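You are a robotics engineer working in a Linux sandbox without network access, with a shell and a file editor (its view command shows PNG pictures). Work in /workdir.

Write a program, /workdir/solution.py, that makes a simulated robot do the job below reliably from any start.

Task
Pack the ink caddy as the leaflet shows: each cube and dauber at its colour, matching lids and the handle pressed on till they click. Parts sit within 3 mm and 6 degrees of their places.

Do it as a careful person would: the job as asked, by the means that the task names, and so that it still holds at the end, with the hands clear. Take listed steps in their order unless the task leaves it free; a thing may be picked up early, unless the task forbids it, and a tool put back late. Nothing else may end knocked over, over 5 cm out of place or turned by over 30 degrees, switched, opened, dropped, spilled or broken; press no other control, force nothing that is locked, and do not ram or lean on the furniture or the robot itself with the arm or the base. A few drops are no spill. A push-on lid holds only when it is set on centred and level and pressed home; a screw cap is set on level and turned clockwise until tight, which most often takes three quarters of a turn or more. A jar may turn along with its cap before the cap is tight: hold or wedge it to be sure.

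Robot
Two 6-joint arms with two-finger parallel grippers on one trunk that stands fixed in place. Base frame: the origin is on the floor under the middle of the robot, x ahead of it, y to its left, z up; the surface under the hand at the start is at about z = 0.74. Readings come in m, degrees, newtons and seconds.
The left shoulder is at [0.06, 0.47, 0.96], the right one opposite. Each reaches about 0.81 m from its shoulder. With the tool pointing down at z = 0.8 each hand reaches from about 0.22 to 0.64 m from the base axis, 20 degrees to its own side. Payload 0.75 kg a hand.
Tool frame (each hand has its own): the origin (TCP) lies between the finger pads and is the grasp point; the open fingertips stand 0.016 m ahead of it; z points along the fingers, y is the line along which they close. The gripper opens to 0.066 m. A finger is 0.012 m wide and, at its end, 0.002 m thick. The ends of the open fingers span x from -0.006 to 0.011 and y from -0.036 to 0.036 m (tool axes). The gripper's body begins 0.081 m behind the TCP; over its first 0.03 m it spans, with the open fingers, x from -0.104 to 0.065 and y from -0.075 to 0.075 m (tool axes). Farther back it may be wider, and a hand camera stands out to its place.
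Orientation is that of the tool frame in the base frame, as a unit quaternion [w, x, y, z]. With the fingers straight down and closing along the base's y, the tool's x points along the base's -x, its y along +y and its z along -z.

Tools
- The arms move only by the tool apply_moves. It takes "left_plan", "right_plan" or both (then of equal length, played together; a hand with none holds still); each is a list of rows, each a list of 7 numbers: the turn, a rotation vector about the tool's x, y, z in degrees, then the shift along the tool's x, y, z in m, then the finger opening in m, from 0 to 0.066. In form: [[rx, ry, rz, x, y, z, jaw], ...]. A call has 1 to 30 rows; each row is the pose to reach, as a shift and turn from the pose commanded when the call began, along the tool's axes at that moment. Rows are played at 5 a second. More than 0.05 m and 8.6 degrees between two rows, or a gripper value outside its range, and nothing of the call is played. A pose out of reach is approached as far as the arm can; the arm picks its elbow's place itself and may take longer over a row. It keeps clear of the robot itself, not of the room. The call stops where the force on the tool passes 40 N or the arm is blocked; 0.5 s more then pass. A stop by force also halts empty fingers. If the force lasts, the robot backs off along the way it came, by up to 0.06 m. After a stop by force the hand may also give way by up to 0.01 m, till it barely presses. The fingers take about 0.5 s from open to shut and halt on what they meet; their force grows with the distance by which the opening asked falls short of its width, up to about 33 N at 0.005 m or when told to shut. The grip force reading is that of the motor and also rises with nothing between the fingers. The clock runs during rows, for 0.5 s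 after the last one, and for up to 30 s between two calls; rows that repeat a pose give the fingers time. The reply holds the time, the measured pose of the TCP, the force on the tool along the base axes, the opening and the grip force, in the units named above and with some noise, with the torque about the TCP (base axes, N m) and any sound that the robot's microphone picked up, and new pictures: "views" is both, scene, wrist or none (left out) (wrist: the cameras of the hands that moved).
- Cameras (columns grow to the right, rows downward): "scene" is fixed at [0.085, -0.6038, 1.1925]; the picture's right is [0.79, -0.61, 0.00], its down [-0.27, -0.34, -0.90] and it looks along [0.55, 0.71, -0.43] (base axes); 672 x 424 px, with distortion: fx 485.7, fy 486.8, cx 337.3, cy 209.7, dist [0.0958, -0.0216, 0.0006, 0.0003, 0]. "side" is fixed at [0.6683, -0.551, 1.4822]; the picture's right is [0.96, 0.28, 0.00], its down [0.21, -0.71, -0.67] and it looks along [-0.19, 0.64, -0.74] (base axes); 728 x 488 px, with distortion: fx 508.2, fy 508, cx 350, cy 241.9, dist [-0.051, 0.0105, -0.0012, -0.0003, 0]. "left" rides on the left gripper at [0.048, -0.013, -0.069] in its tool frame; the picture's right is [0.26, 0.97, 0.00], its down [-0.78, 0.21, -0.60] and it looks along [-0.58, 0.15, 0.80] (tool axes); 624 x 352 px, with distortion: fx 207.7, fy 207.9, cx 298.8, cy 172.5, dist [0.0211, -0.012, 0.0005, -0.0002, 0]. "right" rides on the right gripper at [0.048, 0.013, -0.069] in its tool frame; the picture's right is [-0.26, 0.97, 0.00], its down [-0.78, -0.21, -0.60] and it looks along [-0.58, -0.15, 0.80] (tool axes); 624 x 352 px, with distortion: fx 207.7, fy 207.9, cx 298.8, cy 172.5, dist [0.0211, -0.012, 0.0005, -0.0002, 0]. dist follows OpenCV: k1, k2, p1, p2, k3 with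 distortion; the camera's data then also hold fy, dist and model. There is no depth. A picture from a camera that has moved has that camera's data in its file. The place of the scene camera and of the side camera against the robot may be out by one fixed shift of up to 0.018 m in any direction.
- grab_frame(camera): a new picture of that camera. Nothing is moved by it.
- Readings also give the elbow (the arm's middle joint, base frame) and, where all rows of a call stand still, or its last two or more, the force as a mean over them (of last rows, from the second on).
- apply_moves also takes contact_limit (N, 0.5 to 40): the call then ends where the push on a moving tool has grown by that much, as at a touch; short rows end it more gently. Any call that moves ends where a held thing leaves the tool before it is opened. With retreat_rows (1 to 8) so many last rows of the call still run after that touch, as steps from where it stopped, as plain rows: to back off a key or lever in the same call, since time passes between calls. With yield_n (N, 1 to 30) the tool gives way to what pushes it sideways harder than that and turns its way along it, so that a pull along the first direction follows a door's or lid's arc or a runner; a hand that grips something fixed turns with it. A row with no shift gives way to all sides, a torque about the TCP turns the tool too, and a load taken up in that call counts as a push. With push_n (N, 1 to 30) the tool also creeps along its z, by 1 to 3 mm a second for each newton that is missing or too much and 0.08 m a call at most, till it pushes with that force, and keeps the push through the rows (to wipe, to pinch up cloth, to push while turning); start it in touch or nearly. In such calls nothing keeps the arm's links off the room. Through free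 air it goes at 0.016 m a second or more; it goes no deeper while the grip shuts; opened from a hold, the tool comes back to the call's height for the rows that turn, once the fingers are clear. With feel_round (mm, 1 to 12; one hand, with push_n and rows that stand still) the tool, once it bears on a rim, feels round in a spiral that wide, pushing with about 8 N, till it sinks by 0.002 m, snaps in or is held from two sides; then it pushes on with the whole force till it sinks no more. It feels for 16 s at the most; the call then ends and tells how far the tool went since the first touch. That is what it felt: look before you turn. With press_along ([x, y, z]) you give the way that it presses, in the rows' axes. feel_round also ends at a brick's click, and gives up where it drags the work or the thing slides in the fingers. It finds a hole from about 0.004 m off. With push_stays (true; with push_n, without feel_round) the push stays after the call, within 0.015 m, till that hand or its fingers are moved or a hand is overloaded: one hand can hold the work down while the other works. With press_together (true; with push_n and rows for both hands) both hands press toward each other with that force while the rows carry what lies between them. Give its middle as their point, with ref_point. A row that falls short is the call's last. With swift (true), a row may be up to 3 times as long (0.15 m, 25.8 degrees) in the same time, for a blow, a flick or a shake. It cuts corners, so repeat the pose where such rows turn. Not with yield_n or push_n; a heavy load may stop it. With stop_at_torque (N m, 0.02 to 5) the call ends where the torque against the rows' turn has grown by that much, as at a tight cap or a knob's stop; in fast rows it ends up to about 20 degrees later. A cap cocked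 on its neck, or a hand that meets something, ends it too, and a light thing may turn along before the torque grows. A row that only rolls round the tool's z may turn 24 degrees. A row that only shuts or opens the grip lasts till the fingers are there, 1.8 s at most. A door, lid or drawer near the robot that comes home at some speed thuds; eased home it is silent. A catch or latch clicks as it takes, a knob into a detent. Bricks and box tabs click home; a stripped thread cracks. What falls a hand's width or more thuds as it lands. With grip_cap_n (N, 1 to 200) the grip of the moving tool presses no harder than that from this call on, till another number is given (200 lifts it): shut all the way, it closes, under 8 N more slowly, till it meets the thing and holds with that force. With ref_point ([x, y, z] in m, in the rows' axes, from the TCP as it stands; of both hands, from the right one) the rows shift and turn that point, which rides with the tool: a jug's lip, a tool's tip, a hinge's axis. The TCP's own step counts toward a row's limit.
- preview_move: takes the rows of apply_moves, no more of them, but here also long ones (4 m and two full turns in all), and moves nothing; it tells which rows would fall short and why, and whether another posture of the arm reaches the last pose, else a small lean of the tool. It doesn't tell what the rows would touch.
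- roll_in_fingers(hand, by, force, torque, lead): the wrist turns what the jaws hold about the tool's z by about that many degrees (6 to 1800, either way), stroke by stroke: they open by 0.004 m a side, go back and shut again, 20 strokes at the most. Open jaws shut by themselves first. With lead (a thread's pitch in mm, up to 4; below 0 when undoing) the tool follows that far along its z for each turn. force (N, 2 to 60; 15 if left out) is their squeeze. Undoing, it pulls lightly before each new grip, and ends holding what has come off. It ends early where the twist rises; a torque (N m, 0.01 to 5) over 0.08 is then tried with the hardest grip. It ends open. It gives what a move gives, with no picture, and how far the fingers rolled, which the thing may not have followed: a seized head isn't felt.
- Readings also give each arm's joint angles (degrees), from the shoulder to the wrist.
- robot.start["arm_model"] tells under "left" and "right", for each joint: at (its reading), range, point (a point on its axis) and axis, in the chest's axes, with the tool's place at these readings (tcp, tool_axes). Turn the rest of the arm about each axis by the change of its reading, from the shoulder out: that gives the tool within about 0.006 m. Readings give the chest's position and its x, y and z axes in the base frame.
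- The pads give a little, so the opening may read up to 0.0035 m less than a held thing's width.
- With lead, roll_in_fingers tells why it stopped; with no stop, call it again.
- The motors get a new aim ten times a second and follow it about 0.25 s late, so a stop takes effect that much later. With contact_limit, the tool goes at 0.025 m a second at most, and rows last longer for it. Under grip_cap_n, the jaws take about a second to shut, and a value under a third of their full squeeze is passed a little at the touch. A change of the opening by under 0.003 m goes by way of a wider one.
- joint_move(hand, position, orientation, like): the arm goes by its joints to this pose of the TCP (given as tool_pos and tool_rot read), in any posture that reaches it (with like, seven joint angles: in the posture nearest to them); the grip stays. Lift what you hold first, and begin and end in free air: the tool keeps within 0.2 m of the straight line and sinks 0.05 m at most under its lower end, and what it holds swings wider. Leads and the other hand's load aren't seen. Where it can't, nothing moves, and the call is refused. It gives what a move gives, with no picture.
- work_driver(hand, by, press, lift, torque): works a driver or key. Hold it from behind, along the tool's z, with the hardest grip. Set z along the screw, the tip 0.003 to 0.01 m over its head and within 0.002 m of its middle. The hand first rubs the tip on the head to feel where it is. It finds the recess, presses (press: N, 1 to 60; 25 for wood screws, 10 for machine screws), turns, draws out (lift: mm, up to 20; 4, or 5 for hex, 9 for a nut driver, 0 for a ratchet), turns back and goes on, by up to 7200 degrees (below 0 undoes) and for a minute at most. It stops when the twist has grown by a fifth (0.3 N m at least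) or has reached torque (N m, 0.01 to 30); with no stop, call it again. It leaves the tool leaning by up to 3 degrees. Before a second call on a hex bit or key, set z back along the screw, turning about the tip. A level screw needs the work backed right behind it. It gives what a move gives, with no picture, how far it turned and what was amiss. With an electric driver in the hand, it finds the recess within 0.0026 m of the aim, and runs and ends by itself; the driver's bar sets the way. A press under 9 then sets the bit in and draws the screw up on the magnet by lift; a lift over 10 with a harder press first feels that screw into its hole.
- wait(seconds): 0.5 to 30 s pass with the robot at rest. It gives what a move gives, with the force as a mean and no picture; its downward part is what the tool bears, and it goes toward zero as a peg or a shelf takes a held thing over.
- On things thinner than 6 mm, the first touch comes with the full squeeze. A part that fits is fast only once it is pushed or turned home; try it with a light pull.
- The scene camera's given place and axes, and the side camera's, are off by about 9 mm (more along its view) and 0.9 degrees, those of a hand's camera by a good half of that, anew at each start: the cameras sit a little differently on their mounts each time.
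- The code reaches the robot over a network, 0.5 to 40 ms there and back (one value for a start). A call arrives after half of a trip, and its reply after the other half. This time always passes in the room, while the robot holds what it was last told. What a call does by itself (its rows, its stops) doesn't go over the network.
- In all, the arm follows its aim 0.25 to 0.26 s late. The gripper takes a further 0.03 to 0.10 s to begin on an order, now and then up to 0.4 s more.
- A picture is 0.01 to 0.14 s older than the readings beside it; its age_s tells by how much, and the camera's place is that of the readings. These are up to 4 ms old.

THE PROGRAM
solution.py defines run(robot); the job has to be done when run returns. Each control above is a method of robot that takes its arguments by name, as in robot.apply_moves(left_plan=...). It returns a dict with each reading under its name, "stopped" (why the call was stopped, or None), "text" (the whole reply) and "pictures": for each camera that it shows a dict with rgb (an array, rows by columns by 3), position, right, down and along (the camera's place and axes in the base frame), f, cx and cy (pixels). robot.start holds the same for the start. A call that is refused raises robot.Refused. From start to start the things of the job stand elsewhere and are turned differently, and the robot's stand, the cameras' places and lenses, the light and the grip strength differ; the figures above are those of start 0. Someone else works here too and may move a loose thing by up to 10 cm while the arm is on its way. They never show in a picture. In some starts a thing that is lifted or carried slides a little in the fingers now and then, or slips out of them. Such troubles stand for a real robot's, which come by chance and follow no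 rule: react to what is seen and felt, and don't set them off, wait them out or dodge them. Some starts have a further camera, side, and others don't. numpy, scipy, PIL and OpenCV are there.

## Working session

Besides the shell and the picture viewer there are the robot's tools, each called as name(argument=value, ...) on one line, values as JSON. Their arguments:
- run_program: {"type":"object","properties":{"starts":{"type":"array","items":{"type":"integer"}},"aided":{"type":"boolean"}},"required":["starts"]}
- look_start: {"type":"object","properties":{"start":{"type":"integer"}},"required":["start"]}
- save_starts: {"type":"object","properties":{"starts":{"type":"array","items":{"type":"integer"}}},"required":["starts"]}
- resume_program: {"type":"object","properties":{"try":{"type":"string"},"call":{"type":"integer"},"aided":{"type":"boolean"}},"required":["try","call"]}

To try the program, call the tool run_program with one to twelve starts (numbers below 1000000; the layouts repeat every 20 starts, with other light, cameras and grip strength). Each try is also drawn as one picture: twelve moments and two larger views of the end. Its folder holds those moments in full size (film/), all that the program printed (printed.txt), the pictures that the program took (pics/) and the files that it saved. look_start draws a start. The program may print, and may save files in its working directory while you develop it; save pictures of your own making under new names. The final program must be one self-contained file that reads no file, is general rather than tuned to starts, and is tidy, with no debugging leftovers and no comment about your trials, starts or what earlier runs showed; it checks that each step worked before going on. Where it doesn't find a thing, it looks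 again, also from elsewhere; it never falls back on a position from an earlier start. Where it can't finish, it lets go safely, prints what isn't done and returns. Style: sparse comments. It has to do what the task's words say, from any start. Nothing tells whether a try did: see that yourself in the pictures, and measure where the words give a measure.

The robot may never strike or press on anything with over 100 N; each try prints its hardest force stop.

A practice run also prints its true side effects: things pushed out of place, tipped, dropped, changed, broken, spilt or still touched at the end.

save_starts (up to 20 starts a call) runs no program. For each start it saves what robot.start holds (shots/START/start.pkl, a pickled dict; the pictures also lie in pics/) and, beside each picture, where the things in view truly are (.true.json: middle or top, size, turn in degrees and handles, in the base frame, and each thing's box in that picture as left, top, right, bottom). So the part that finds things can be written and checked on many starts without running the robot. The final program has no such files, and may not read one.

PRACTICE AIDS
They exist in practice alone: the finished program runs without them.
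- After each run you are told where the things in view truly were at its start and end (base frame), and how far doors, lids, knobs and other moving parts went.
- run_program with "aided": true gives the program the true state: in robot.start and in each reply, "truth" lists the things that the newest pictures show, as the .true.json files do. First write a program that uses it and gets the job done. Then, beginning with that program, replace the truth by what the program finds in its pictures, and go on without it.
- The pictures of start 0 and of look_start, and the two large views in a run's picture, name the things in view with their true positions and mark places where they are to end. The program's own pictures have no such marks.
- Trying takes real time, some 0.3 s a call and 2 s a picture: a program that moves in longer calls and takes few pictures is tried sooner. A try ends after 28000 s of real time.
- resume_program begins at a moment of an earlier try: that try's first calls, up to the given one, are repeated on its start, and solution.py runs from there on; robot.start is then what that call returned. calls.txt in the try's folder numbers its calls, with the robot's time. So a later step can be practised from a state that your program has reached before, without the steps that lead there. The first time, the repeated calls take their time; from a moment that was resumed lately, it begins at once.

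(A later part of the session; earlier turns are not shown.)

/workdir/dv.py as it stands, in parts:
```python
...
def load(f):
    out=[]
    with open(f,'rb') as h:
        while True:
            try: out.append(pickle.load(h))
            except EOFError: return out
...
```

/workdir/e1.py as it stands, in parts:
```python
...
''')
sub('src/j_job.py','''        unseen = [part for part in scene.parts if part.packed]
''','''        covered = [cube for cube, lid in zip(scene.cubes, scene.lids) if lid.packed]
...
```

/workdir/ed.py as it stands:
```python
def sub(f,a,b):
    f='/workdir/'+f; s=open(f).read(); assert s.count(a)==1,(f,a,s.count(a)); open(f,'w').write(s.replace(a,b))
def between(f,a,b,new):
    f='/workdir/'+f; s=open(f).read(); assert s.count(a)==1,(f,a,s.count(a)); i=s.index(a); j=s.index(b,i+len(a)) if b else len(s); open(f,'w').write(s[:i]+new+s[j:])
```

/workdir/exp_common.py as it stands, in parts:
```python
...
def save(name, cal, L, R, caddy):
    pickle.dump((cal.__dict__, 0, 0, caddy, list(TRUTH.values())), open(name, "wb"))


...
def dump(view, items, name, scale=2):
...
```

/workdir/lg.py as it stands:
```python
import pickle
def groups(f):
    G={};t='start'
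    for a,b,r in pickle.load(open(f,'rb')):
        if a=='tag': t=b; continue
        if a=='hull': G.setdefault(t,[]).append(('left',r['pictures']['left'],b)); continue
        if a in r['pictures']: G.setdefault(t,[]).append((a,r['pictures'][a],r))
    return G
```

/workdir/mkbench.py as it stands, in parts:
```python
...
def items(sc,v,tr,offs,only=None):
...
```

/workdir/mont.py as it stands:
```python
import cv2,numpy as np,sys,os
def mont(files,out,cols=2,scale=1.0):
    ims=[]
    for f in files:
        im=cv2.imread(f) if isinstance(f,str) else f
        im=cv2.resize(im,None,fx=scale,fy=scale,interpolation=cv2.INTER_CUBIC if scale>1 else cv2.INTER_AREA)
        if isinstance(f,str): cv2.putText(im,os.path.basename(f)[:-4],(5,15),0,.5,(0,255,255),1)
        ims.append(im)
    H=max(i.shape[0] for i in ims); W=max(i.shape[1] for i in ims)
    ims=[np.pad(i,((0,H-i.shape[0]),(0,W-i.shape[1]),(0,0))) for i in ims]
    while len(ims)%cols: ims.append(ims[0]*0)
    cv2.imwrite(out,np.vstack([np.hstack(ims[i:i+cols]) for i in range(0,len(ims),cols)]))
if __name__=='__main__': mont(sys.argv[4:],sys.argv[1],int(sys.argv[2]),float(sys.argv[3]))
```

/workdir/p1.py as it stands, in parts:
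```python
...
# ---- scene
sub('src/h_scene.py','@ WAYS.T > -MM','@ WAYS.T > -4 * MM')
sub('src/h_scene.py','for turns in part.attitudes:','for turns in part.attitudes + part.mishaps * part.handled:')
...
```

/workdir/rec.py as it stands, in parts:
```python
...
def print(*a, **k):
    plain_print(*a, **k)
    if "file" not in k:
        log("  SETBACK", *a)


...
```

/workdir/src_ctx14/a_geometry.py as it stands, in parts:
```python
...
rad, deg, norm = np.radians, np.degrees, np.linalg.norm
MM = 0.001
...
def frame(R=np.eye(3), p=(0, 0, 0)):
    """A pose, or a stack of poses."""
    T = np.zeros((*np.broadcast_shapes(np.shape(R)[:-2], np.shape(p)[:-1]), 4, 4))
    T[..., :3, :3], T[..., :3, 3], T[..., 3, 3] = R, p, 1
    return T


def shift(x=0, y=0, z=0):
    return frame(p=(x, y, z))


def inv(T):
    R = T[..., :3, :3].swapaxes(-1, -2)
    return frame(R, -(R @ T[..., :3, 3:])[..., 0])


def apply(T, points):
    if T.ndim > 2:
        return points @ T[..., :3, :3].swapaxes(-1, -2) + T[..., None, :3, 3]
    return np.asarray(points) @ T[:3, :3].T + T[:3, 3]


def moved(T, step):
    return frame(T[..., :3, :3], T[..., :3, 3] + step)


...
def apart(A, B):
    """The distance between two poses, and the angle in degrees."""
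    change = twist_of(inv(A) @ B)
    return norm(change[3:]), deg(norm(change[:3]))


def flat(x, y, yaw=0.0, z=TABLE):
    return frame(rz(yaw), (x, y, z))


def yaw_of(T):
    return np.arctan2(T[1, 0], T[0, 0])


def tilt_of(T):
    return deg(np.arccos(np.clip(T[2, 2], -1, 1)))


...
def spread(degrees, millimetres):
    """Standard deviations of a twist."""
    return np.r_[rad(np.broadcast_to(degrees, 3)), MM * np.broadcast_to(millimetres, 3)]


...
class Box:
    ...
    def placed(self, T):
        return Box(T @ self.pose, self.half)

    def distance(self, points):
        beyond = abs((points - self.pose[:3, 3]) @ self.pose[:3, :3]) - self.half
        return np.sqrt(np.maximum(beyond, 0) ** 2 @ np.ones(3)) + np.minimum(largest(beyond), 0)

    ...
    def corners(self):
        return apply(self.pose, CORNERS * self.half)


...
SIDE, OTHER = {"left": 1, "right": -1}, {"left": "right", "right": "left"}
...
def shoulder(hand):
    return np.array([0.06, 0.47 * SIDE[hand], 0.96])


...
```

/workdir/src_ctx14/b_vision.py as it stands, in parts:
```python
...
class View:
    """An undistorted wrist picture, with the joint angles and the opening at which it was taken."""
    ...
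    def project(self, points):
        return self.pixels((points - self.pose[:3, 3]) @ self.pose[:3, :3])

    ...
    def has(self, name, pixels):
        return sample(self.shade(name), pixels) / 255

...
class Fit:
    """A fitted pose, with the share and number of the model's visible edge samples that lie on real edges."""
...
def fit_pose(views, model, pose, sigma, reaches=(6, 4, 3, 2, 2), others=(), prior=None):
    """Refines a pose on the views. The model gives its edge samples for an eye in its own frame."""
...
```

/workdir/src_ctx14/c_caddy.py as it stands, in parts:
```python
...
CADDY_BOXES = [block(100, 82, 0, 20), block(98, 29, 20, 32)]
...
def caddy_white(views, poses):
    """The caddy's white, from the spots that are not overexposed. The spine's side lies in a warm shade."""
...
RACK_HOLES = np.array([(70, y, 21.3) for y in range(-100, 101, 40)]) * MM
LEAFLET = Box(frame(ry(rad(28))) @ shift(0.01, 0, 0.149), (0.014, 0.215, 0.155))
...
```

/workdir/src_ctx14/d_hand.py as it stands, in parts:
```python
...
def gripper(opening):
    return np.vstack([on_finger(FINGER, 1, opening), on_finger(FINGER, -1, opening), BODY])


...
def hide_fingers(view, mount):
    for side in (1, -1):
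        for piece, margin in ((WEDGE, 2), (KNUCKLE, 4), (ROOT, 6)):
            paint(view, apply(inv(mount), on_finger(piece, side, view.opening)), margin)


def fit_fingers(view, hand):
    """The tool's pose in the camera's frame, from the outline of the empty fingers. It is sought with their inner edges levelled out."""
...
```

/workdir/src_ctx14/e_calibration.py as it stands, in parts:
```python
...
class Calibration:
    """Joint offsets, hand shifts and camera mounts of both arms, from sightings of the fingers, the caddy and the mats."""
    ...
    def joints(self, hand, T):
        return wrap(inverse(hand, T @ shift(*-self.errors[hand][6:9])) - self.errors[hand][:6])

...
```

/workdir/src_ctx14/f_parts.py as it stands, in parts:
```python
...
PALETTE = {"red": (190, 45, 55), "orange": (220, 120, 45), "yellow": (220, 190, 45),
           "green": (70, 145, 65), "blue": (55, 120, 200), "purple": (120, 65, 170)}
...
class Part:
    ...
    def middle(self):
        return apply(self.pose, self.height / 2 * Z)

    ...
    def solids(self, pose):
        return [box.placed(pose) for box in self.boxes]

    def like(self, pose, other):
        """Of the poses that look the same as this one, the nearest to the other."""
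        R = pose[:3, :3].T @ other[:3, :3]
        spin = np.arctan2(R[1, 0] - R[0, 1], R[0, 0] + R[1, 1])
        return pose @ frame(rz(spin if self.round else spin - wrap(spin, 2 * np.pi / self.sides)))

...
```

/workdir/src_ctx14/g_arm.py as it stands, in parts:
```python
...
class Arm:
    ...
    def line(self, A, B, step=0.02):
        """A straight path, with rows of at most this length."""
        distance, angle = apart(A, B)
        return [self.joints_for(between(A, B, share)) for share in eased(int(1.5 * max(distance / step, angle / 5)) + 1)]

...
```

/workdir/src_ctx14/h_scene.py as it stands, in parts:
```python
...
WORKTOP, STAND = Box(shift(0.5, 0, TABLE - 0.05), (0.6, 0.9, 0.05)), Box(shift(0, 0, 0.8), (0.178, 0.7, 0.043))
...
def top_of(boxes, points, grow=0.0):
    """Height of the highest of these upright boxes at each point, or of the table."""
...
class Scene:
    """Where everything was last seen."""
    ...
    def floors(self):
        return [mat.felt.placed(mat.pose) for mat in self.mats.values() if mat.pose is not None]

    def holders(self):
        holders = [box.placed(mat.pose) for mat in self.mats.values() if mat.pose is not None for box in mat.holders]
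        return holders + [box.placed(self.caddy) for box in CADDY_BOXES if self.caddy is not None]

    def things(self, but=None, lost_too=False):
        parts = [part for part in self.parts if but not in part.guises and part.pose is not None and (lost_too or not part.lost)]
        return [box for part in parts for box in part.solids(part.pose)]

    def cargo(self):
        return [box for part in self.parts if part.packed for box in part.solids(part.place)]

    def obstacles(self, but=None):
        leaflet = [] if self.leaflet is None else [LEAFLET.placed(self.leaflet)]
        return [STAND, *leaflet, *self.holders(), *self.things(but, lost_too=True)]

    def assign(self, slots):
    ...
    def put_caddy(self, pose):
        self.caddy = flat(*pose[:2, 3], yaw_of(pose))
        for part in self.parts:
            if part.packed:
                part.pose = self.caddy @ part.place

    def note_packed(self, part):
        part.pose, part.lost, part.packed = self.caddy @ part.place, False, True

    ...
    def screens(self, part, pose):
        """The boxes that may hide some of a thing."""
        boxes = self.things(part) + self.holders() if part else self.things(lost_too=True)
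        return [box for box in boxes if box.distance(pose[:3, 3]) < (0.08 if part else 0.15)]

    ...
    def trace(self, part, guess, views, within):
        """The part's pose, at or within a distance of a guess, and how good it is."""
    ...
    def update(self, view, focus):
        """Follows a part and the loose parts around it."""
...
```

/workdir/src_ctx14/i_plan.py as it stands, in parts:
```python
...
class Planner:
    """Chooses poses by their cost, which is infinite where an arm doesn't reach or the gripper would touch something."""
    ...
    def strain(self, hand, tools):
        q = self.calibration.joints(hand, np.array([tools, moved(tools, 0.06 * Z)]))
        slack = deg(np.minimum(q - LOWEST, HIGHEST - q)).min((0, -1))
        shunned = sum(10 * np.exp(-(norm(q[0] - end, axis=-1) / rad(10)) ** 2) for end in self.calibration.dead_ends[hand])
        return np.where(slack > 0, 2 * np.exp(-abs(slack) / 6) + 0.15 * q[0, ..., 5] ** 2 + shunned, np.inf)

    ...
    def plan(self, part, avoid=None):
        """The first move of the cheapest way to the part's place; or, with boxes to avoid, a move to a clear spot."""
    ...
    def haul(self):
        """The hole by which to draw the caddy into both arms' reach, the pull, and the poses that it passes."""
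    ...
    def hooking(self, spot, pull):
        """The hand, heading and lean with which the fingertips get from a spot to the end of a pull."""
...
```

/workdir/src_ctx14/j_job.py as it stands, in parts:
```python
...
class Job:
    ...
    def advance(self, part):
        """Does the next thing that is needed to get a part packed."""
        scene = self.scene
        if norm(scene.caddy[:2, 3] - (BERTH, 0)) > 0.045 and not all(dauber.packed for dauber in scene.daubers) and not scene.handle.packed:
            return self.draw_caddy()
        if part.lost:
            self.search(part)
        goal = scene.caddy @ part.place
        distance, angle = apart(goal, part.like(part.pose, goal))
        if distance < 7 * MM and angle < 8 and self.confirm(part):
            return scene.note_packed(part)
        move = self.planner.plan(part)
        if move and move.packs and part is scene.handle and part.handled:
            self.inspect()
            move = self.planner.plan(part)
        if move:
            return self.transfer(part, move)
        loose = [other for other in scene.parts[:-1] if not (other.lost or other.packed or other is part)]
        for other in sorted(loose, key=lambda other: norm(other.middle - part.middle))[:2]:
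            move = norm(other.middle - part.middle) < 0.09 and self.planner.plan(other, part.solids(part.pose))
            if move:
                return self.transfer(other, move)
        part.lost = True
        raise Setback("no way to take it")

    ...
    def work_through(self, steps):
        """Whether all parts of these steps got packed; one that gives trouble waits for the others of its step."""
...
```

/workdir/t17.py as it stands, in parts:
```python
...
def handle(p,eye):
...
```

```bash
cd /workdir; cat > endm.py <<'E'
# endm.py RUN x,y,yaw ... : measures lids and handle against the caddy in the last wrist pictures (true caddy pose as first guess)
from dv import *
from PIL import Image
import os
slots=dict(red=(-1,1),orange=(0,1),yellow=(1,1),green=(-1,-1),blue=(0,-1),purple=(1,-1))
for f,pose in zip(sorted(glob.glob(f'runs/{sys.argv[1]}_*'),key=lambda f:int(f.split('start')[1])),sys.argv[2:]):
    x,y,a=map(float,pose.split(',')); guess=flat(x*MM,y*MM,rad(a))
    pics=sorted(glob.glob(f+'/pics/*.png'),key=lambda p:int(os.path.basename(p).split('_')[0]))[-4:]
    sc=Scene(); sc.assign(slots); best={}
    for p in sc.parts: p.packed=True; p.lost=False
    for pic in pics:
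        hand=pic.split('_')[-1][:-4]
        j=json.load(open(pic[:-4]+'.json')); j['rgb']=np.array(Image.open(pic).convert('RGB'))
        v=View(j,hand,None,.066); hide_fingers(v,inv(fit_fingers(v,hand).pose)); v.pose=frame(np.c_[j['right'],j['down'],j['along']],j['position'])
        fit=Fit(None)
        for dx,dy in sorted(itertools.product(np.arange(-32,33,8)*MM,repeat=2),key=norm):
            g=moved(guess,(dx,dy,0)); fit=max(fit,fit_pose([v],caddy_edges,g,spread(4,12),(10,8,6,5,4,3,2,2),[b.placed(g) for b in sc.cargo()]),key=lambda f:f.count)
            if fit.share>.68: break
        if fit.share<.5: continue
        cad=sc.caddy=fit_pose([v],caddy_edges,fit.pose,spread(4,12),(3,2,2),[b.placed(fit.pose) for b in sc.cargo()]).pose; v.white=caddy_white([v],[cad])
        for p in sc.parts: p.pose=cad@p.place
        for p in sc.lids+[sc.handle]:
            goal=cad@p.place; ft=p.fit([v],goal,goal,spread(2.5,2),sc.screens(p,goal))
            col=np.mean(v.has(p.shade,v.project(apply(goal,p.skin[None][:,:3]))))
            if ft.count*col>best.get(str(p),(0,))[0]: best[str(p)]=(ft.count*col,ft.share,*apart(goal,p.like(ft.pose,goal)))
    B=np.array([best.get(str(p),(0,0,1,99)) for p in sc.lids+[sc.handle]])
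    print(f.split('start')[1],'lids mm',B[:6,2]*1e3,'deg max %.1f'%B[:6,3].max(),'share min %.2f'%B[:6,1].min(),'| handle %.1f mm %.1f deg share %.2f'%(B[6,2]*1e3,B[6,3],B[6,1]))
E
OMP_NUM_THREADS=1 python endm.py 037 341,21,-109 325,41,-92 326,27,-81 323,26,-94 335,39,-90 325,37,-89 325,44,-85 337,30,-89 323,24,-85 325,13,174 325,7,-83 330,17,176; cat sv.py | head -30; ls v/*.pkl | head -50 | tr '\n' ' '
```

```text
112 lids mm [0.57 0.7  0.22 0.75 0.52 0.88] deg max 0.7 share min 0.69 | handle 0.4 mm 0.2 deg share 0.79
113 lids mm [0.68 0.87 0.94 0.66 0.39 0.92] deg max 1.4 share min 0.65 | handle 1.2 mm 0.2 deg share 0.88
114 lids mm [0.58 0.68 0.65 0.58 0.24 0.82] deg max 1.0 share min 0.74 | handle 1.1 mm 0.8 deg share 0.76
115 lids mm [1.24 0.91 0.55 0.65 0.85 0.94] deg max 1.2 share min 0.67 | handle 1.1 mm 0.3 deg share 0.82
116 lids mm [0.75 0.78 0.47 0.33 0.3  0.8 ] deg max 0.9 share min 0.66 | handle 0.6 mm 0.2 deg share 0.85
117 lids mm [0.53 0.95 0.82 0.77 0.48 0.37] deg max 1.5 share min 0.74 | handle 1.5 mm 0.2 deg share 0.82
118 lids mm [0.4  0.98 0.96 0.53 0.62 0.91] deg max 1.6 share min 0.84 | handle 1.2 mm 0.1 deg share 0.88
119 lids mm [0.28 0.5  0.5  0.74 1.08 0.69] deg max 0.9 share min 0.72 | handle 0.6 mm 0.2 deg share 0.85
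120 lids mm [0.86 0.83 0.96 0.95 1.16 1.13] deg max 0.9 share min 0.56 | handle 0.5 mm 0.1 deg share 0.86
121 lids mm [0.97 1.46 1.12 0.81 0.55 0.75] deg max 1.4 share min 0.76 | handle 0.6 mm 0.1 deg share 0.85
122 lids mm [0.49 0.55 0.4  0.45 0.83 0.71] deg max 1.0 share min 0.77 | handle 0.6 mm 0.1 deg share 0.85
123 lids mm [0.65 1.3  1.01 0.86 1.45 0.79] deg max 0.8 share min 0.81 | handle 0.7 mm 0.2 deg share 0.86
exec(open('/workdir/dv.py').read())
def survey(s):
    import glob
    d=sorted(glob.glob(f'/workdir/runs/0[12][09]_start{s}'))[-1]
    c,caddy,vs=pickle.load(open(d+'/survey.pkl','rb'))
    cal=Calibration(); cal.__dict__.update(c)
    views=[]
    pics=[r['pictures'][o['camera']] for n,o,r in load(d+'/calls.pkl') if n=='grab_frame']
    for x,p in zip(vs,pics):
        v=View(p,x['hand'],x['q'],x['opening']); v.pose,v.tool=x['pose'],x['tool']; hide_fingers(v,cal.mounts[v.hand]); views.append(v)
    calls=load(d+'/calls.pkl')
    tr={}
    for n,o,r in calls:
        if isinstance(r,dict):
            for t in r.get('truth',[]) or []: tr[t['name']]=t
    return cal,caddy,views,tr,calls
def raw(v): return np.clip(v.rgb,0,255).astype(np.uint8)[:,:,::-1].copy()
def tile(ims,cols):
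    h=max(i.shape[0] for i in ims); w=max(i.shape[1] for i in ims)
    rows=(len(ims)+cols-1)//cols
    out=np.zeros((rows*h,cols*w,3),np.uint8)
    for k,i in enumerate(ims): out[k//cols*h:k//cols*h+i.shape[0],k%cols*w:k%cols*w+i.shape[1]]=i
    return out
def white_points():
    return np.array([[u*MM,s*v*MM,DECK] for u in(-88,-28,28,88) for v in (45,60,72) for s in (1,-1)]+[[u*MM,0,SPINE] for u in (-72,-28,28,72)])
def whites(views,caddy):
    W={}
    for h in SIDE:
        cs=[]
        for v in [v for v in views if v.hand==h][:2]:
v/bench.pkl v/newwhite.pkl v/s1a.pkl v/s1b.pkl v/w2_20.pkl v/w2_21.pkl v/w2_22.pkl v/w2_23.pkl v/w2_24.pkl v/w2_25.pkl v/w2_26.pkl v/w2_27.pkl v/w2_28.pkl v/w2_29.pkl v/w2_30.pkl v/w2_31.pkl v/w2_32.pkl v/w2_33.pkl v/w2_34.pkl v/w2_35.pkl v/w2_36.pkl v/w2_37.pkl v/w2_38.pkl v/w2_39.pkl v/whites.pkl v/world20.pkl v/world21.pkl v/world22.pkl v/world23.pkl v/world24.pkl v/world25.pkl v/world26.pkl v/world27.pkl v/world28.pkl v/world29.pkl v/world30.pkl v/world31.pkl v/world32.pkl v/world33.pkl v/world34.pkl v/world35.pkl v/world36.pkl v/world37.pkl v/world38.pkl v/world39.pkl 
```

```bash
cd /workdir; cat > mc0.py <<'E'
# collects the surveyed layouts
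from dv import *
L={}
for f in sorted(glob.glob('runs/03[356]_*/events.pkl')):
    s=int(f.split('start')[1].split('/')[0])
    with open(f,'rb') as fh:
        while True:
            try: e=pickle.load(fh)
            except Exception: e=None; break
            if e['kind']=='advance': break
    if e and all(not p['lost'] for p in e['state']['parts']):
        st=e['state']; st['cal'].pop('sightings',None); L[s%20]=st
print(sorted(L)); pickle.dump(L,open('v/layouts.pkl','wb'))
from PIL import Image
im=np.full((1300,900,3),255,np.uint8)
P=lambda p:(int((p[0]-.1)*1150),int((.62-p[1])*1100))
sc=Scene()
for st in L.values():
    for h in SIDE:
        c=sc.mats[h].felt.placed(st['mats'][h]).corners[[0,2,6,4]]; cv2.polylines(im,[np.array([P(p) for p in c])],True,(200,200,200))
    c=CADDY_BOXES[0].placed(st['caddy']).corners[[0,2,6,4]]; cv2.polylines(im,[np.array([P(p) for p in c])],True,(220,200,160))
    c=LEAFLET.placed(st['leaflet']).corners[[0,2]]; cv2.polylines(im,[np.array([P(p) for p in c])],True,(120,120,120))
for st in L.values():
    for p,d in zip(sc.parts[:-1],st['parts']):
        col=PALETTE[p.colour]; m=apply(d['pose'],p.height/2*Z)
        if p.round:
            cv2.line(im,P(d['pose'][:3,3]),P(apply(d['pose'],p.height*Z)),col,3); cv2.circle(im,P(apply(d['pose'],p.height*Z)),5,col,-1)
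        else: cv2.drawMarker(im,P(m),col,cv2.MARKER_SQUARE if tilt_of(d['pose'])<5 else cv2.MARKER_TILTED_CROSS,10,2)
Image.fromarray(im).save('v/a.png')
E
OMP_NUM_THREADS=1 python mc0.py
```

```text
[0, 1, 2, 3, 4, 5, 6, 7, 8, 9, 10, 11, 13, 14, 15, 16, 17, 18, 19]
```

View /workdir/v/a.png

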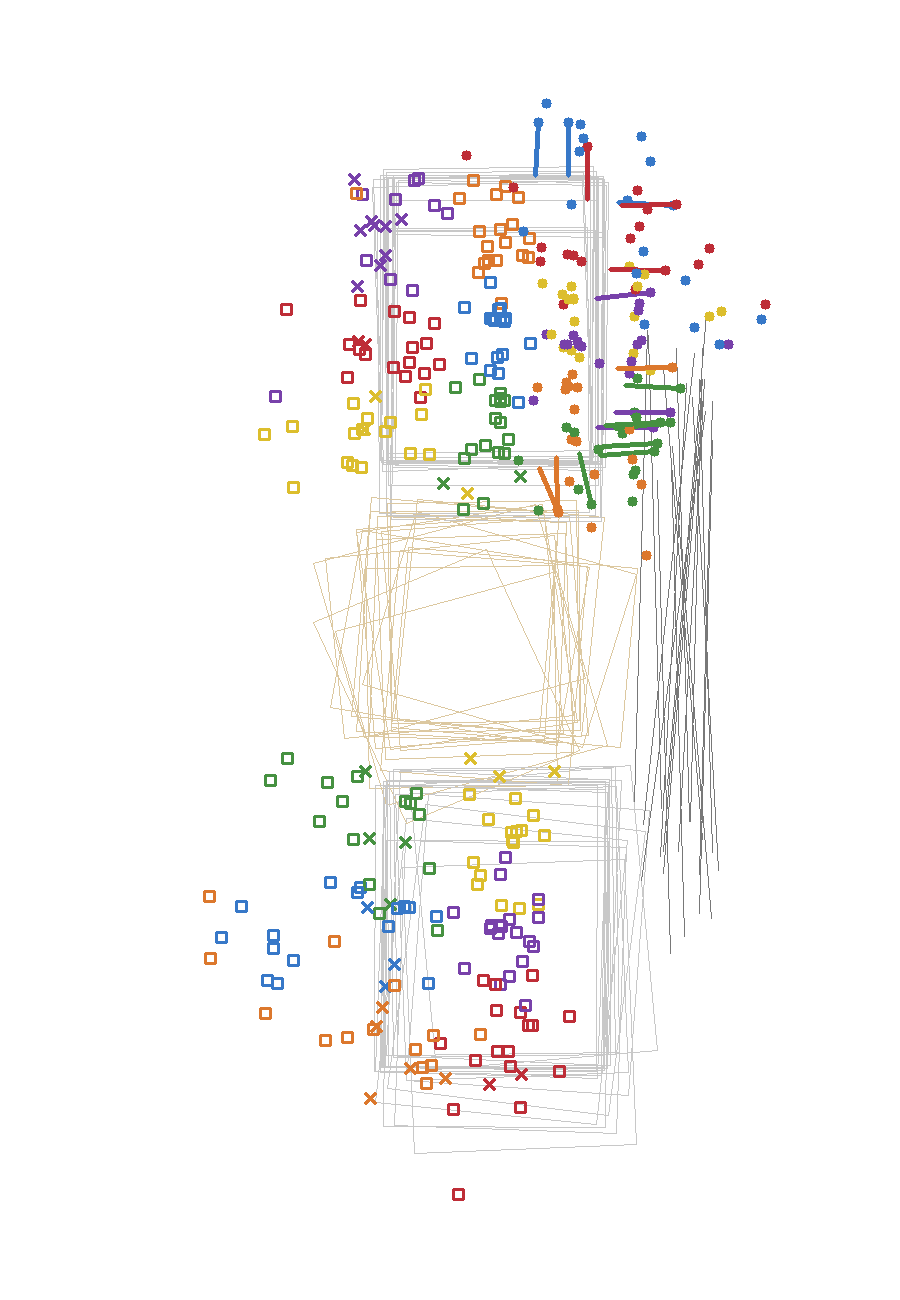

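```bash
cd /workdir; cat > mc1.py <<'E'
# planner Monte Carlo on made-up layouts: mc1.py first last
from dv import *
L=pickle.load(open('v/layouts.pkl','rb')); Ls=list(L.values())
def scene_of(st):
    sc=Scene(); sc.caddy,sc.leaflet=st['caddy'],st['leaflet']
    for h in SIDE: sc.mats[h].pose=st['mats'][h]
    for p,d in zip(sc.parts,st['parts']): p.__dict__.update(d); p.moves=0
    return sc
side=lambda k:'right' if 6<=k<12 else 'left'
REL=[[inv(st['mats'][side(k)])@st['parts'][k]['pose'] for st in Ls] for k in range(18)]
HOME={0:(0,-58),1:(72*-1,6),2:(72,-58),3:(72,6),4:(0,6),5:(-72,-58)}
def gap(sc,p,boxes): return min([b.distance(apply(p.pose,p.crust)).min() for b in boxes]+[1])
def make(seed):
    r=np.random.default_rng(seed); st=Ls[r.integers(len(Ls))]; sc=scene_of(st)
    for _ in range(50):
        sc.leaflet=Ls[r.integers(len(Ls))]['leaflet']
        if LEAFLET.placed(sc.leaflet).distance(apply(sc.caddy,CADDY_BOXES[0].corners)).min()>.02 and LEAFLET.placed(sc.leaflet).distance(apply(sc.handle.pose,sc.handle.crust)).min()>.03: break
    else: sc.leaflet=st['leaflet']
    for p in sc.parts[:-1]: p.lost=True
    page=LEAFLET.placed(sc.leaflet); foot=Box(sc.leaflet@shift(.09,0,.05),(.09,.21,.05))
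    for k in r.permutation(18):
        p=sc.parts[k]; mat=sc.mats[side(k)].pose; rel=np.array(REL[k]); home=np.median(rel[:,:2,3],0)
        for tries in range(500):
            T=mat@rel[r.integers(len(rel))]
            inrack=p.round and norm(RACK_HOLES[:,:2]-(inv(mat)@T)[:2,3],axis=1).min()<.004 and tilt_of(T)<10
            if tilt_of(T)<4 and not inrack and r.random()<.85:
                pool=[norm(R[:2,3]-np.median(np.array(REL[j])[:,:2,3],0)) for j in range(k//6*6,k//6*6+6) for R in REL[j]]
                a=r.uniform(0,7); xy=apply(mat,np.r_[home+r.choice(pool)*r.uniform(.8,1.25)*np.array([np.cos(a),np.sin(a)]),0])
                T=flat(*xy[:2],r.uniform(0,7)); pts=apply(T,p.hull); z=top_of(sc.floors(),pts)
                if z.min()!=z.max(): continue
                T[2,3]=z[0]
            p.pose=T
            if gap(sc,p,sc.things(p))<GAP or gap(sc,p,[page,foot])<LGAP or gap(sc,p,[b.placed(sc.caddy) for b in CADDY_BOXES])<.012 or not inrack and gap(sc,p,sc.holders())<.003: continue
            if p.middle[0]<.25 or p.middle[0]>.78: continue
            break
        p.lost=False
    return sc,st
GAP,LGAP=.012,.015
class Mock(Job):
    def __init__(s,sc,st):
        s.scene=sc; s.calibration=Calibration(); s.calibration.__dict__.update(st['cal']); s.planner=Planner(sc,s.calibration); s.trace=[]; s.n=0
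    def transfer(s,part,m):
        s.n+=1; part.handled=True
        if not m.packs or m.opening<part.width+.01: s.trace.append(f"{part}:{m.hand[0]}{'P' if m.packs else ''}{'n' if m.opening<part.width+.01 else ''}")
        if m.packs: s.scene.note_packed(part)
        else: part.pose=m.target
    def search(s,part): part.lost=False
    def inspect(s): pass
    def draw_caddy(s):
        scene=s.scene; hook,pull,poses=s.planner.haul(); lane=[CADDY_BOXES[0].placed(p) for p in poses[2:]]
        for part in scene.parts:
            if not (part.lost or part.packed) and min(box.distance(apply(part.pose, part.hull)).min() for box in lane) < 0.012:
                move = s.planner.plan(part, lane)
                if move: return s.transfer(part, move)
                s.trace.append(f'PLOUGH {part}')
        s.planner.hooking(apply(scene.caddy,hook),pull); scene.put_caddy(poses[-1])
    def attempt(s,action,*a):
        try: action(*a); return True
        except Setback as e: s.trace.append(f'!{a[0]} {e}'); return False
if __name__=='__main__':
  if len(sys.argv)<2:
    for s,st in L.items():
        sc=scene_of(st); page=LEAFLET.placed(sc.leaflet)
        print(s,*[np.sort([gap(sc,p,B(p)) for p in sc.parts[:-1]])[:4]*1e3 for B in (lambda p:sc.things(p),lambda p:[page],lambda p:[b.placed(sc.caddy) for b in CADDY_BOXES])])
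  else:
    for seed in range(int(sys.argv[1]),int(sys.argv[2])):
        sc,st=make(seed); j=Mock(sc,st); t0=time.time(); steps=[]; ok=True
        for step in sc.steps:
            steps.append(step); ok=ok and j.work_through(steps)
        left=[f'{p} {p.middle*1e3} {tilt_of(p.pose):.0f}' for p in sc.parts if not p.packed and p.moves]
        print(seed,'ok' if ok else 'FAIL',j.n,f'{time.time()-t0:.0f}s',' '.join(dict.fromkeys(j.trace)),left or '',flush=True)
E
OMP_NUM_THREADS=1 python mc1.py; OMP_NUM_THREADS=1 python mc1.py 0 6
```

```text
0 [19.47 19.47 20.79 20.82] [-2.05 27.47 37.15 49.87] [15.14 35.88 44.18 46.31]
1 [23.57 23.58 24.98 26.53] [ 44.99  59.04 104.43 112.77] [ 32.94  56.88  65.01 102.21]
2 [18.31 18.31 18.44 21.93] [40.41 59.62 75.41 89.41] [ 7.28 45.55 56.66 75.01]
3 [18.14 23.55 23.56 23.71] [ 27.02  46.36  78.04 121.3 ] [60.79 61.06 68.23 75.82]
4 [14.34 14.56 15.73 15.73] [22.37 32.01 76.9  87.18] [ 55.61 107.14 110.52 124.41]
5 [20.97 21.05 23.4  23.4 ] [ 21.01  67.81 113.09 120.7 ] [30.76 34.59 37.06 42.83]
6 [22.39 22.48 27.41 27.41] [ 15.74  75.19 114.44 117.5 ] [ 42.9   81.61  97.78 100.87]
7 [23.04 23.04 23.69 23.75] [ 26.17  63.87 112.42 116.66] [31.38 74.63 82.86 85.61]
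8 [21.18 22.22 22.23 24.48] [ 34.25  55.66 102.27 104.25] [34.66 69.15 76.55 85.57]
9 [16.45 22.   22.   25.68] [41.09 74.2  87.22 88.09] [36.92 39.61 48.02 75.83]
10 [29.99 29.99 30.52 30.53] [ 28.74  42.44  97.8  103.23] [25.47 64.45 79.71 86.43]
13 [28.53 28.53 28.69 28.79] [17.11 42.41 54.4  97.42] [18.84 21.67 30.55 70.83]
14 [21.7  21.7  23.08 23.08] [ 53.25  78.26 124.92 136.59] [33.86 34.68 43.31 71.58]
15 [12.99 20.01 20.03 24.74] [ 60.08  80.73 110.78 151.63] [47.57 72.41 72.8  77.87]
16 [15.99 16.12 24.48 24.71] [32.17 35.6  36.78 90.51] [26.96 63.21 69.54 78.62]
17 [20.44 27.42 27.52 33.61] [ 80.84  98.51 106.83 107.25] [ 4.99 11.97 26.72 34.17]
18 [17.15 17.15 21.72 22.93] [42.47 51.33 98.18 99.74] [68.7  75.04 79.28 88.09]
19 [13.1  13.13 14.38 14.38] [ 20.5   35.93 110.88 116.36] [-0.81 30.75 74.05 79.49]
11 [14.26 14.49 16.91 16.92] [15.45 34.25 54.42 88.86] [39.69 42.88 49.41 80.59]
0 ok 22 6s green lid:r red dauber:l 
1 ok 22 6s green dauber:l handle:r 
2 ok 19 2s  
3 ok 22 6s green lid:r green dauber:l 
4 ok 19 2s  
5 ok 23 9s green dauber:l purple dauber:l 
```

```bash
cd /workdir; (OMP_NUM_THREADS=1 timeout 560 python mc1.py 6 200 > v/mcA.txt 2>&1 &) ; OMP_NUM_THREADS=1 timeout 560 python mc1.py 200 400 > v/mcB.txt 2>&1; cat v/mcA.txt v/mcB.txt | awk '{print $2}' | sort | uniq -c; grep -h "FAIL\|PLOUGH\|!\|Error" v/mcA.txt v/mcB.txt | cut -c1-330
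```

```text
     16 FAIL
    116 ok
7 FAIL 12 26s green lid:r !purple lid no way to take it ['purple lid [ 581.44 -202.96  754.3 ] 0']
11 FAIL 11 23s !purple lid no way to take it ['purple lid [ 602.55 -213.55  754.3 ] 0']
12 FAIL 11 24s !yellow lid no way to take it ['yellow lid [657.73 -78.91 745.3 ] 0']
16 FAIL 11 26s !purple lid no way to take it ['purple lid [ 582.24 -255.74  754.3 ] 0']
22 FAIL 11 24s !yellow lid no way to take it ['yellow lid [ 598.64 -231.2   754.3 ] 0']
24 FAIL 11 26s !purple lid no way to take it ['purple lid [ 599.11 -233.83  754.3 ] 0']
29 FAIL 11 25s !purple lid no way to take it ['purple lid [ 566.11 -211.15  754.3 ] 0']
41 FAIL 13 26s green lid:r purple lid:r !yellow lid no way to take it ['yellow lid [ 584.99 -195.36  754.3 ] 0']
52 FAIL 11 23s !purple lid no way to take it ['purple lid [ 699.04 -191.17  745.3 ] 0']
58 FAIL 11 25s !yellow lid no way to take it ['yellow lid [628.2  -67.06 745.3 ] 0']
61 FAIL 11 22s !purple lid no way to take it ['purple lid [ 637.57 -187.81  754.3 ] 0']
215 FAIL 11 25s !purple lid no way to take it ['purple lid [ 595.32 -187.82  754.3 ] 0']
222 FAIL 11 25s !purple lid no way to take it ['purple lid [ 603.51 -234.27  754.3 ] 0']
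233 FAIL 11 24s !purple lid no way to take it ['purple lid [ 623.61 -242.07  754.3 ] 0']
244 FAIL 12 26s green lid:r blue cube:lPn !purple lid no way to take it ['purple lid [ 591.59 -253.54  754.3 ] 0']
248 FAIL 11 26s !purple lid no way to take it ['purple lid [ 593.53 -258.82  754.3 ] 0']
```

```bash
cd /workdir; python - <<'E'
from ed import *
sub('src/j_job.py','''        loose = [other for other in scene.parts[:-1] if not (other.lost or other.packed or other is part)]
        for other in sorted(loose, key=lambda other: norm(other.middle - part.middle))[:2]:
            move = norm(other.middle - part.middle) < 0.09 and self.planner.plan(other, part.solids(part.pose))
            if move:
                return self.transfer(other, move)
''','''        for other in scene.neighbours(part):
            if move := self.planner.plan(other, part.solids(part.pose)):
                return self.transfer(other, move)
''')
sub('src/h_scene.py','''    def cargo(self):
''','''    def neighbours(self, part):
        """The loose parts that may keep the gripper from a part: the two nearest, then the handle."""
        loose = [other for other in self.parts if not (other.lost or other.packed or other is part)]
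        distances = {other: norm(apply(other.pose, other.crust) - part.middle, axis=1).min() for other in loose}
        near = sorted((other for other in loose if distances[other] < 0.8 * other.height + 0.06), key=distances.get)
        return [other for other in near if other is not self.handle][:2] + [other for other in near if other is self.handle]

    def cargo(self):
''')
E
for s in 7 11 12 16 22 29 52 58 61; do OMP_NUM_THREADS=1 python mc1.py $s $((s+1)) | cut -c1-250; done
```

```text
7 ok 23 9s green lid:r handle:r red dauber:l 
11 ok 24 12s handle:r green dauber:l purple dauber:l 
12 FAIL 12 21s handle:r !yellow lid no way to take it ['yellow lid [657.73 -78.91 745.3 ] 0']
16 ok 20 5s handle:r 
22 ok 22 8s handle:r green dauber:l 
29 ok 23 10s handle:r red dauber:l blue dauber:l 
52 FAIL 12 20s handle:r !purple lid no way to take it ['purple lid [ 699.04 -191.17  745.3 ] 0']
58 FAIL 12 22s handle:r !yellow lid no way to take it ['yellow lid [628.2  -67.06 745.3 ] 0']
61 ok 22 7s handle:r purple dauber:l handle:l 
```

```bash
cd /workdir; cat > mc2.py <<'E'
from mc1 import *
seed,name=int(sys.argv[1]),sys.argv[2]
sc,st=make(seed); j=Mock(sc,st); steps=[]; ok=True
for step in sc.steps:
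    steps.append(step); ok=ok and j.work_through(steps)
part=next(p for p in sc.parts if str(p)==name); pl=j.planner
print(part.middle*1e3,'yaw',deg(yaw_of(part.pose)),'leaflet',sc.leaflet[:2,3]*1e3,deg(yaw_of(sc.leaflet)),'mats',[m.pose[:2,3]*1e3 for m in sc.mats.values()])
obs=[WORKTOP,*sc.floors(),*sc.obstacles(part)]; names=['table','matL','matR','stand','leaflet']+[f'o{k}' for k in range(99)]
for gi,g in enumerate(part.grasps):
    for si,sp in enumerate(part.spins):
        T=part.pose@sp@g.tool; lean=deg(np.arctan2(-T[2,0],-T[2,2])); roll=deg(np.arcsin(abs(T[2,1])))
        if abs(lean)<75 and roll<32 and (lean>=0 or '-' in sys.argv):
            pts=apply(T,gripper(part.width+.006)); d=[b.distance(pts).min() for b in obs]
            qs=[deg(j.calibration.joints(h,T)) for h in SIDE]; s=[pl.strain(h,T[None])[0] for h in SIDE]
            if min(s)<99 or max(q[2] for q in qs)>22: print(g.pitch,si,f'lean {lean:.0f} roll {roll:.0f} head {deg(np.arctan2(-T[1,0],-T[0,0])):.0f}',np.array(s),np.round(max(qs,key=lambda q:q[2])),[(names[k],round(d[k]*1e3,1)) for k in np.argsort(d)[:2]])
E
OMP_NUM_THREADS=1 python mc2.py 58 "yellow lid" | cut -c1-200;  OMP_NUM_THREADS=1 python mc2.py 12 "yellow lid" | cut -c1-200; OMP_NUM_THREADS=1 python mc2.py 52 "purple lid" | cut -c1-200
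```

```text
[628.2  -67.06 745.3 ] yaw -17.147605121370464 leaflet [708.   0.] 4.5 mats [array([528.55, 327.82]), array([ 529.12, -221.27])]
37.5 1 lean 38 roll 0 head 73 [inf inf] [ 28.  75.  27.  32.  53. -59.] [('table', np.float64(2.2)), ('o2', np.float64(3.9))]
45.0 1 lean 45 roll 0 head 73 [inf inf] [ 26.  70.  40.  46.  44. -74.] [('o2', np.float64(0.3)), ('matR', np.float64(0.7))]
52.5 1 lean 53 roll 0 head 73 [inf inf] [ 25.  69.  47.  62.  41. -89.] [('matR', np.float64(-12.1)), ('table', np.float64(-3.1))]
60.0 1 lean 60 roll 0 head 73 [inf inf] [  24.   70.   51.   78.   41. -105.] [('table', np.float64(-15.8)), ('matR', np.float64(-13.4))]
67.5 1 lean 68 roll 0 head 73 [inf inf] [  23.   71.   53.   92.   44. -117.] [('table', np.float64(-28.1)), ('matR', np.float64(-14.2))]
[657.73 -78.91 745.3 ] yaw 9.525156486946113 leaflet [700.  72.] 4.5 mats [array([533.14, 327.72]), array([ 532.81, -220.36])]
37.5 0 lean 38 roll 0 head 10 [inf inf] [ 40.  75.  27. -28.  46.  40.] [('table', np.float64(2.2)), ('o2', np.float64(10.9))]
45.0 0 lean 45 roll 0 head 10 [inf inf] [ 41.  69.  43. -43.  33.  56.] [('matR', np.float64(0.7)), ('table', np.float64(2.3))]
52.5 0 lean 53 roll 0 head 10 [inf inf] [ 42.  68.  51. -66.  26.  79.] [('matR', np.float64(-12.1)), ('table', np.float64(-3.1))]
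60.0 0 lean 60 roll 0 head 10 [inf inf] [ 43.  68.  56. -92.  26. 105.] [('table', np.float64(-15.8)), ('matR', np.float64(-13.4))]
67.5 0 lean 68 roll 0 head 10 [inf inf] [  43.   69.   58. -113.   30.  125.] [('table', np.float64(-28.1)), ('matR', np.float64(-14.2))]
[ 699.04 -191.17  745.3 ] yaw -109.30759376755883 leaflet [720.  60.] 1.5000000000000002 mats [array([536.22, 325.25]), array([ 530.91, -221.59])]
45.0 1 lean 45 roll 0 head -19 [inf inf] [ 35.  77.  27. -47.  54.  67.] [('o2', np.float64(-0.7)), ('matR', np.float64(0.7))]
52.5 1 lean 53 roll 0 head -19 [inf inf] [ 36.  74.  36. -61.  49.  81.] [('matR', np.float64(-12.1)), ('table', np.float64(-3.1))]
52.5 2 lean 53 roll 0 head 71 [inf inf] [ 13.  80.  24.  51.  56. -88.] [('table', np.float64(-3.1)), ('matR', np.float64(9.1))]
60.0 1 lean 60 roll 0 head -19 [inf inf] [ 38.  75.  40. -74.  48.  94.] [('table', np.float64(-15.8)), ('matR', np.float64(-13.4))]
60.0 2 lean 60 roll 0 head 71 [inf inf] [ 12.  80.  30.  63.  55. -99.] [('table', np.float64(-15.8)), ('matR', np.float64(3.0))]
67.5 1 lean 68 roll 0 head -19 [inf inf] [ 39.  76.  42. -86.  50. 104.] [('table', np.float64(-28.1)), ('matR', np.float64(-14.2))]
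67.5 2 lean 68 roll 0 head 71 [inf inf] [  11.   81.   31.   74.   56. -108.] [('table', np.float64(-28.1)), ('matR', np.float64(3.5))]
```

```bash
cd /workdir; python - <<'E'
from ed import *
sub('mc1.py',"if p.middle[0]<.25 or p.middle[0]>.78: continue","if p.middle[0]<.25 or min(norm((p.middle-shoulder(h))[:2]) for h in SIDE)>(.735 if p.round else .675): continue")
sub('mc1.py',"GAP,LGAP=.012,.015","GAP,LGAP=.011,.010")
E
(OMP_NUM_THREADS=1 timeout 570 python mc1.py 400 700 > v/mcA.txt 2>&1 &) ; OMP_NUM_THREADS=1 timeout 570 python mc1.py 700 1000 > v/mcB.txt 2>&1; cat v/mcA.txt v/mcB.txt | awk '{print $2}' | sort | uniq -c; grep -h "FAIL\|PLOUGH\|!\|Error" v/mcA.txt v/mcB.txt | cut -c1-330; grep -c handle v/mcA.txt v/mcB.txt
```

```text
      1 FAIL
    166 ok
462 FAIL 11 26s !green lid no way to take it ['green lid [461.01 -96.3  751.69] 0']
v/mcA.txt:11
v/mcB.txt:14
```

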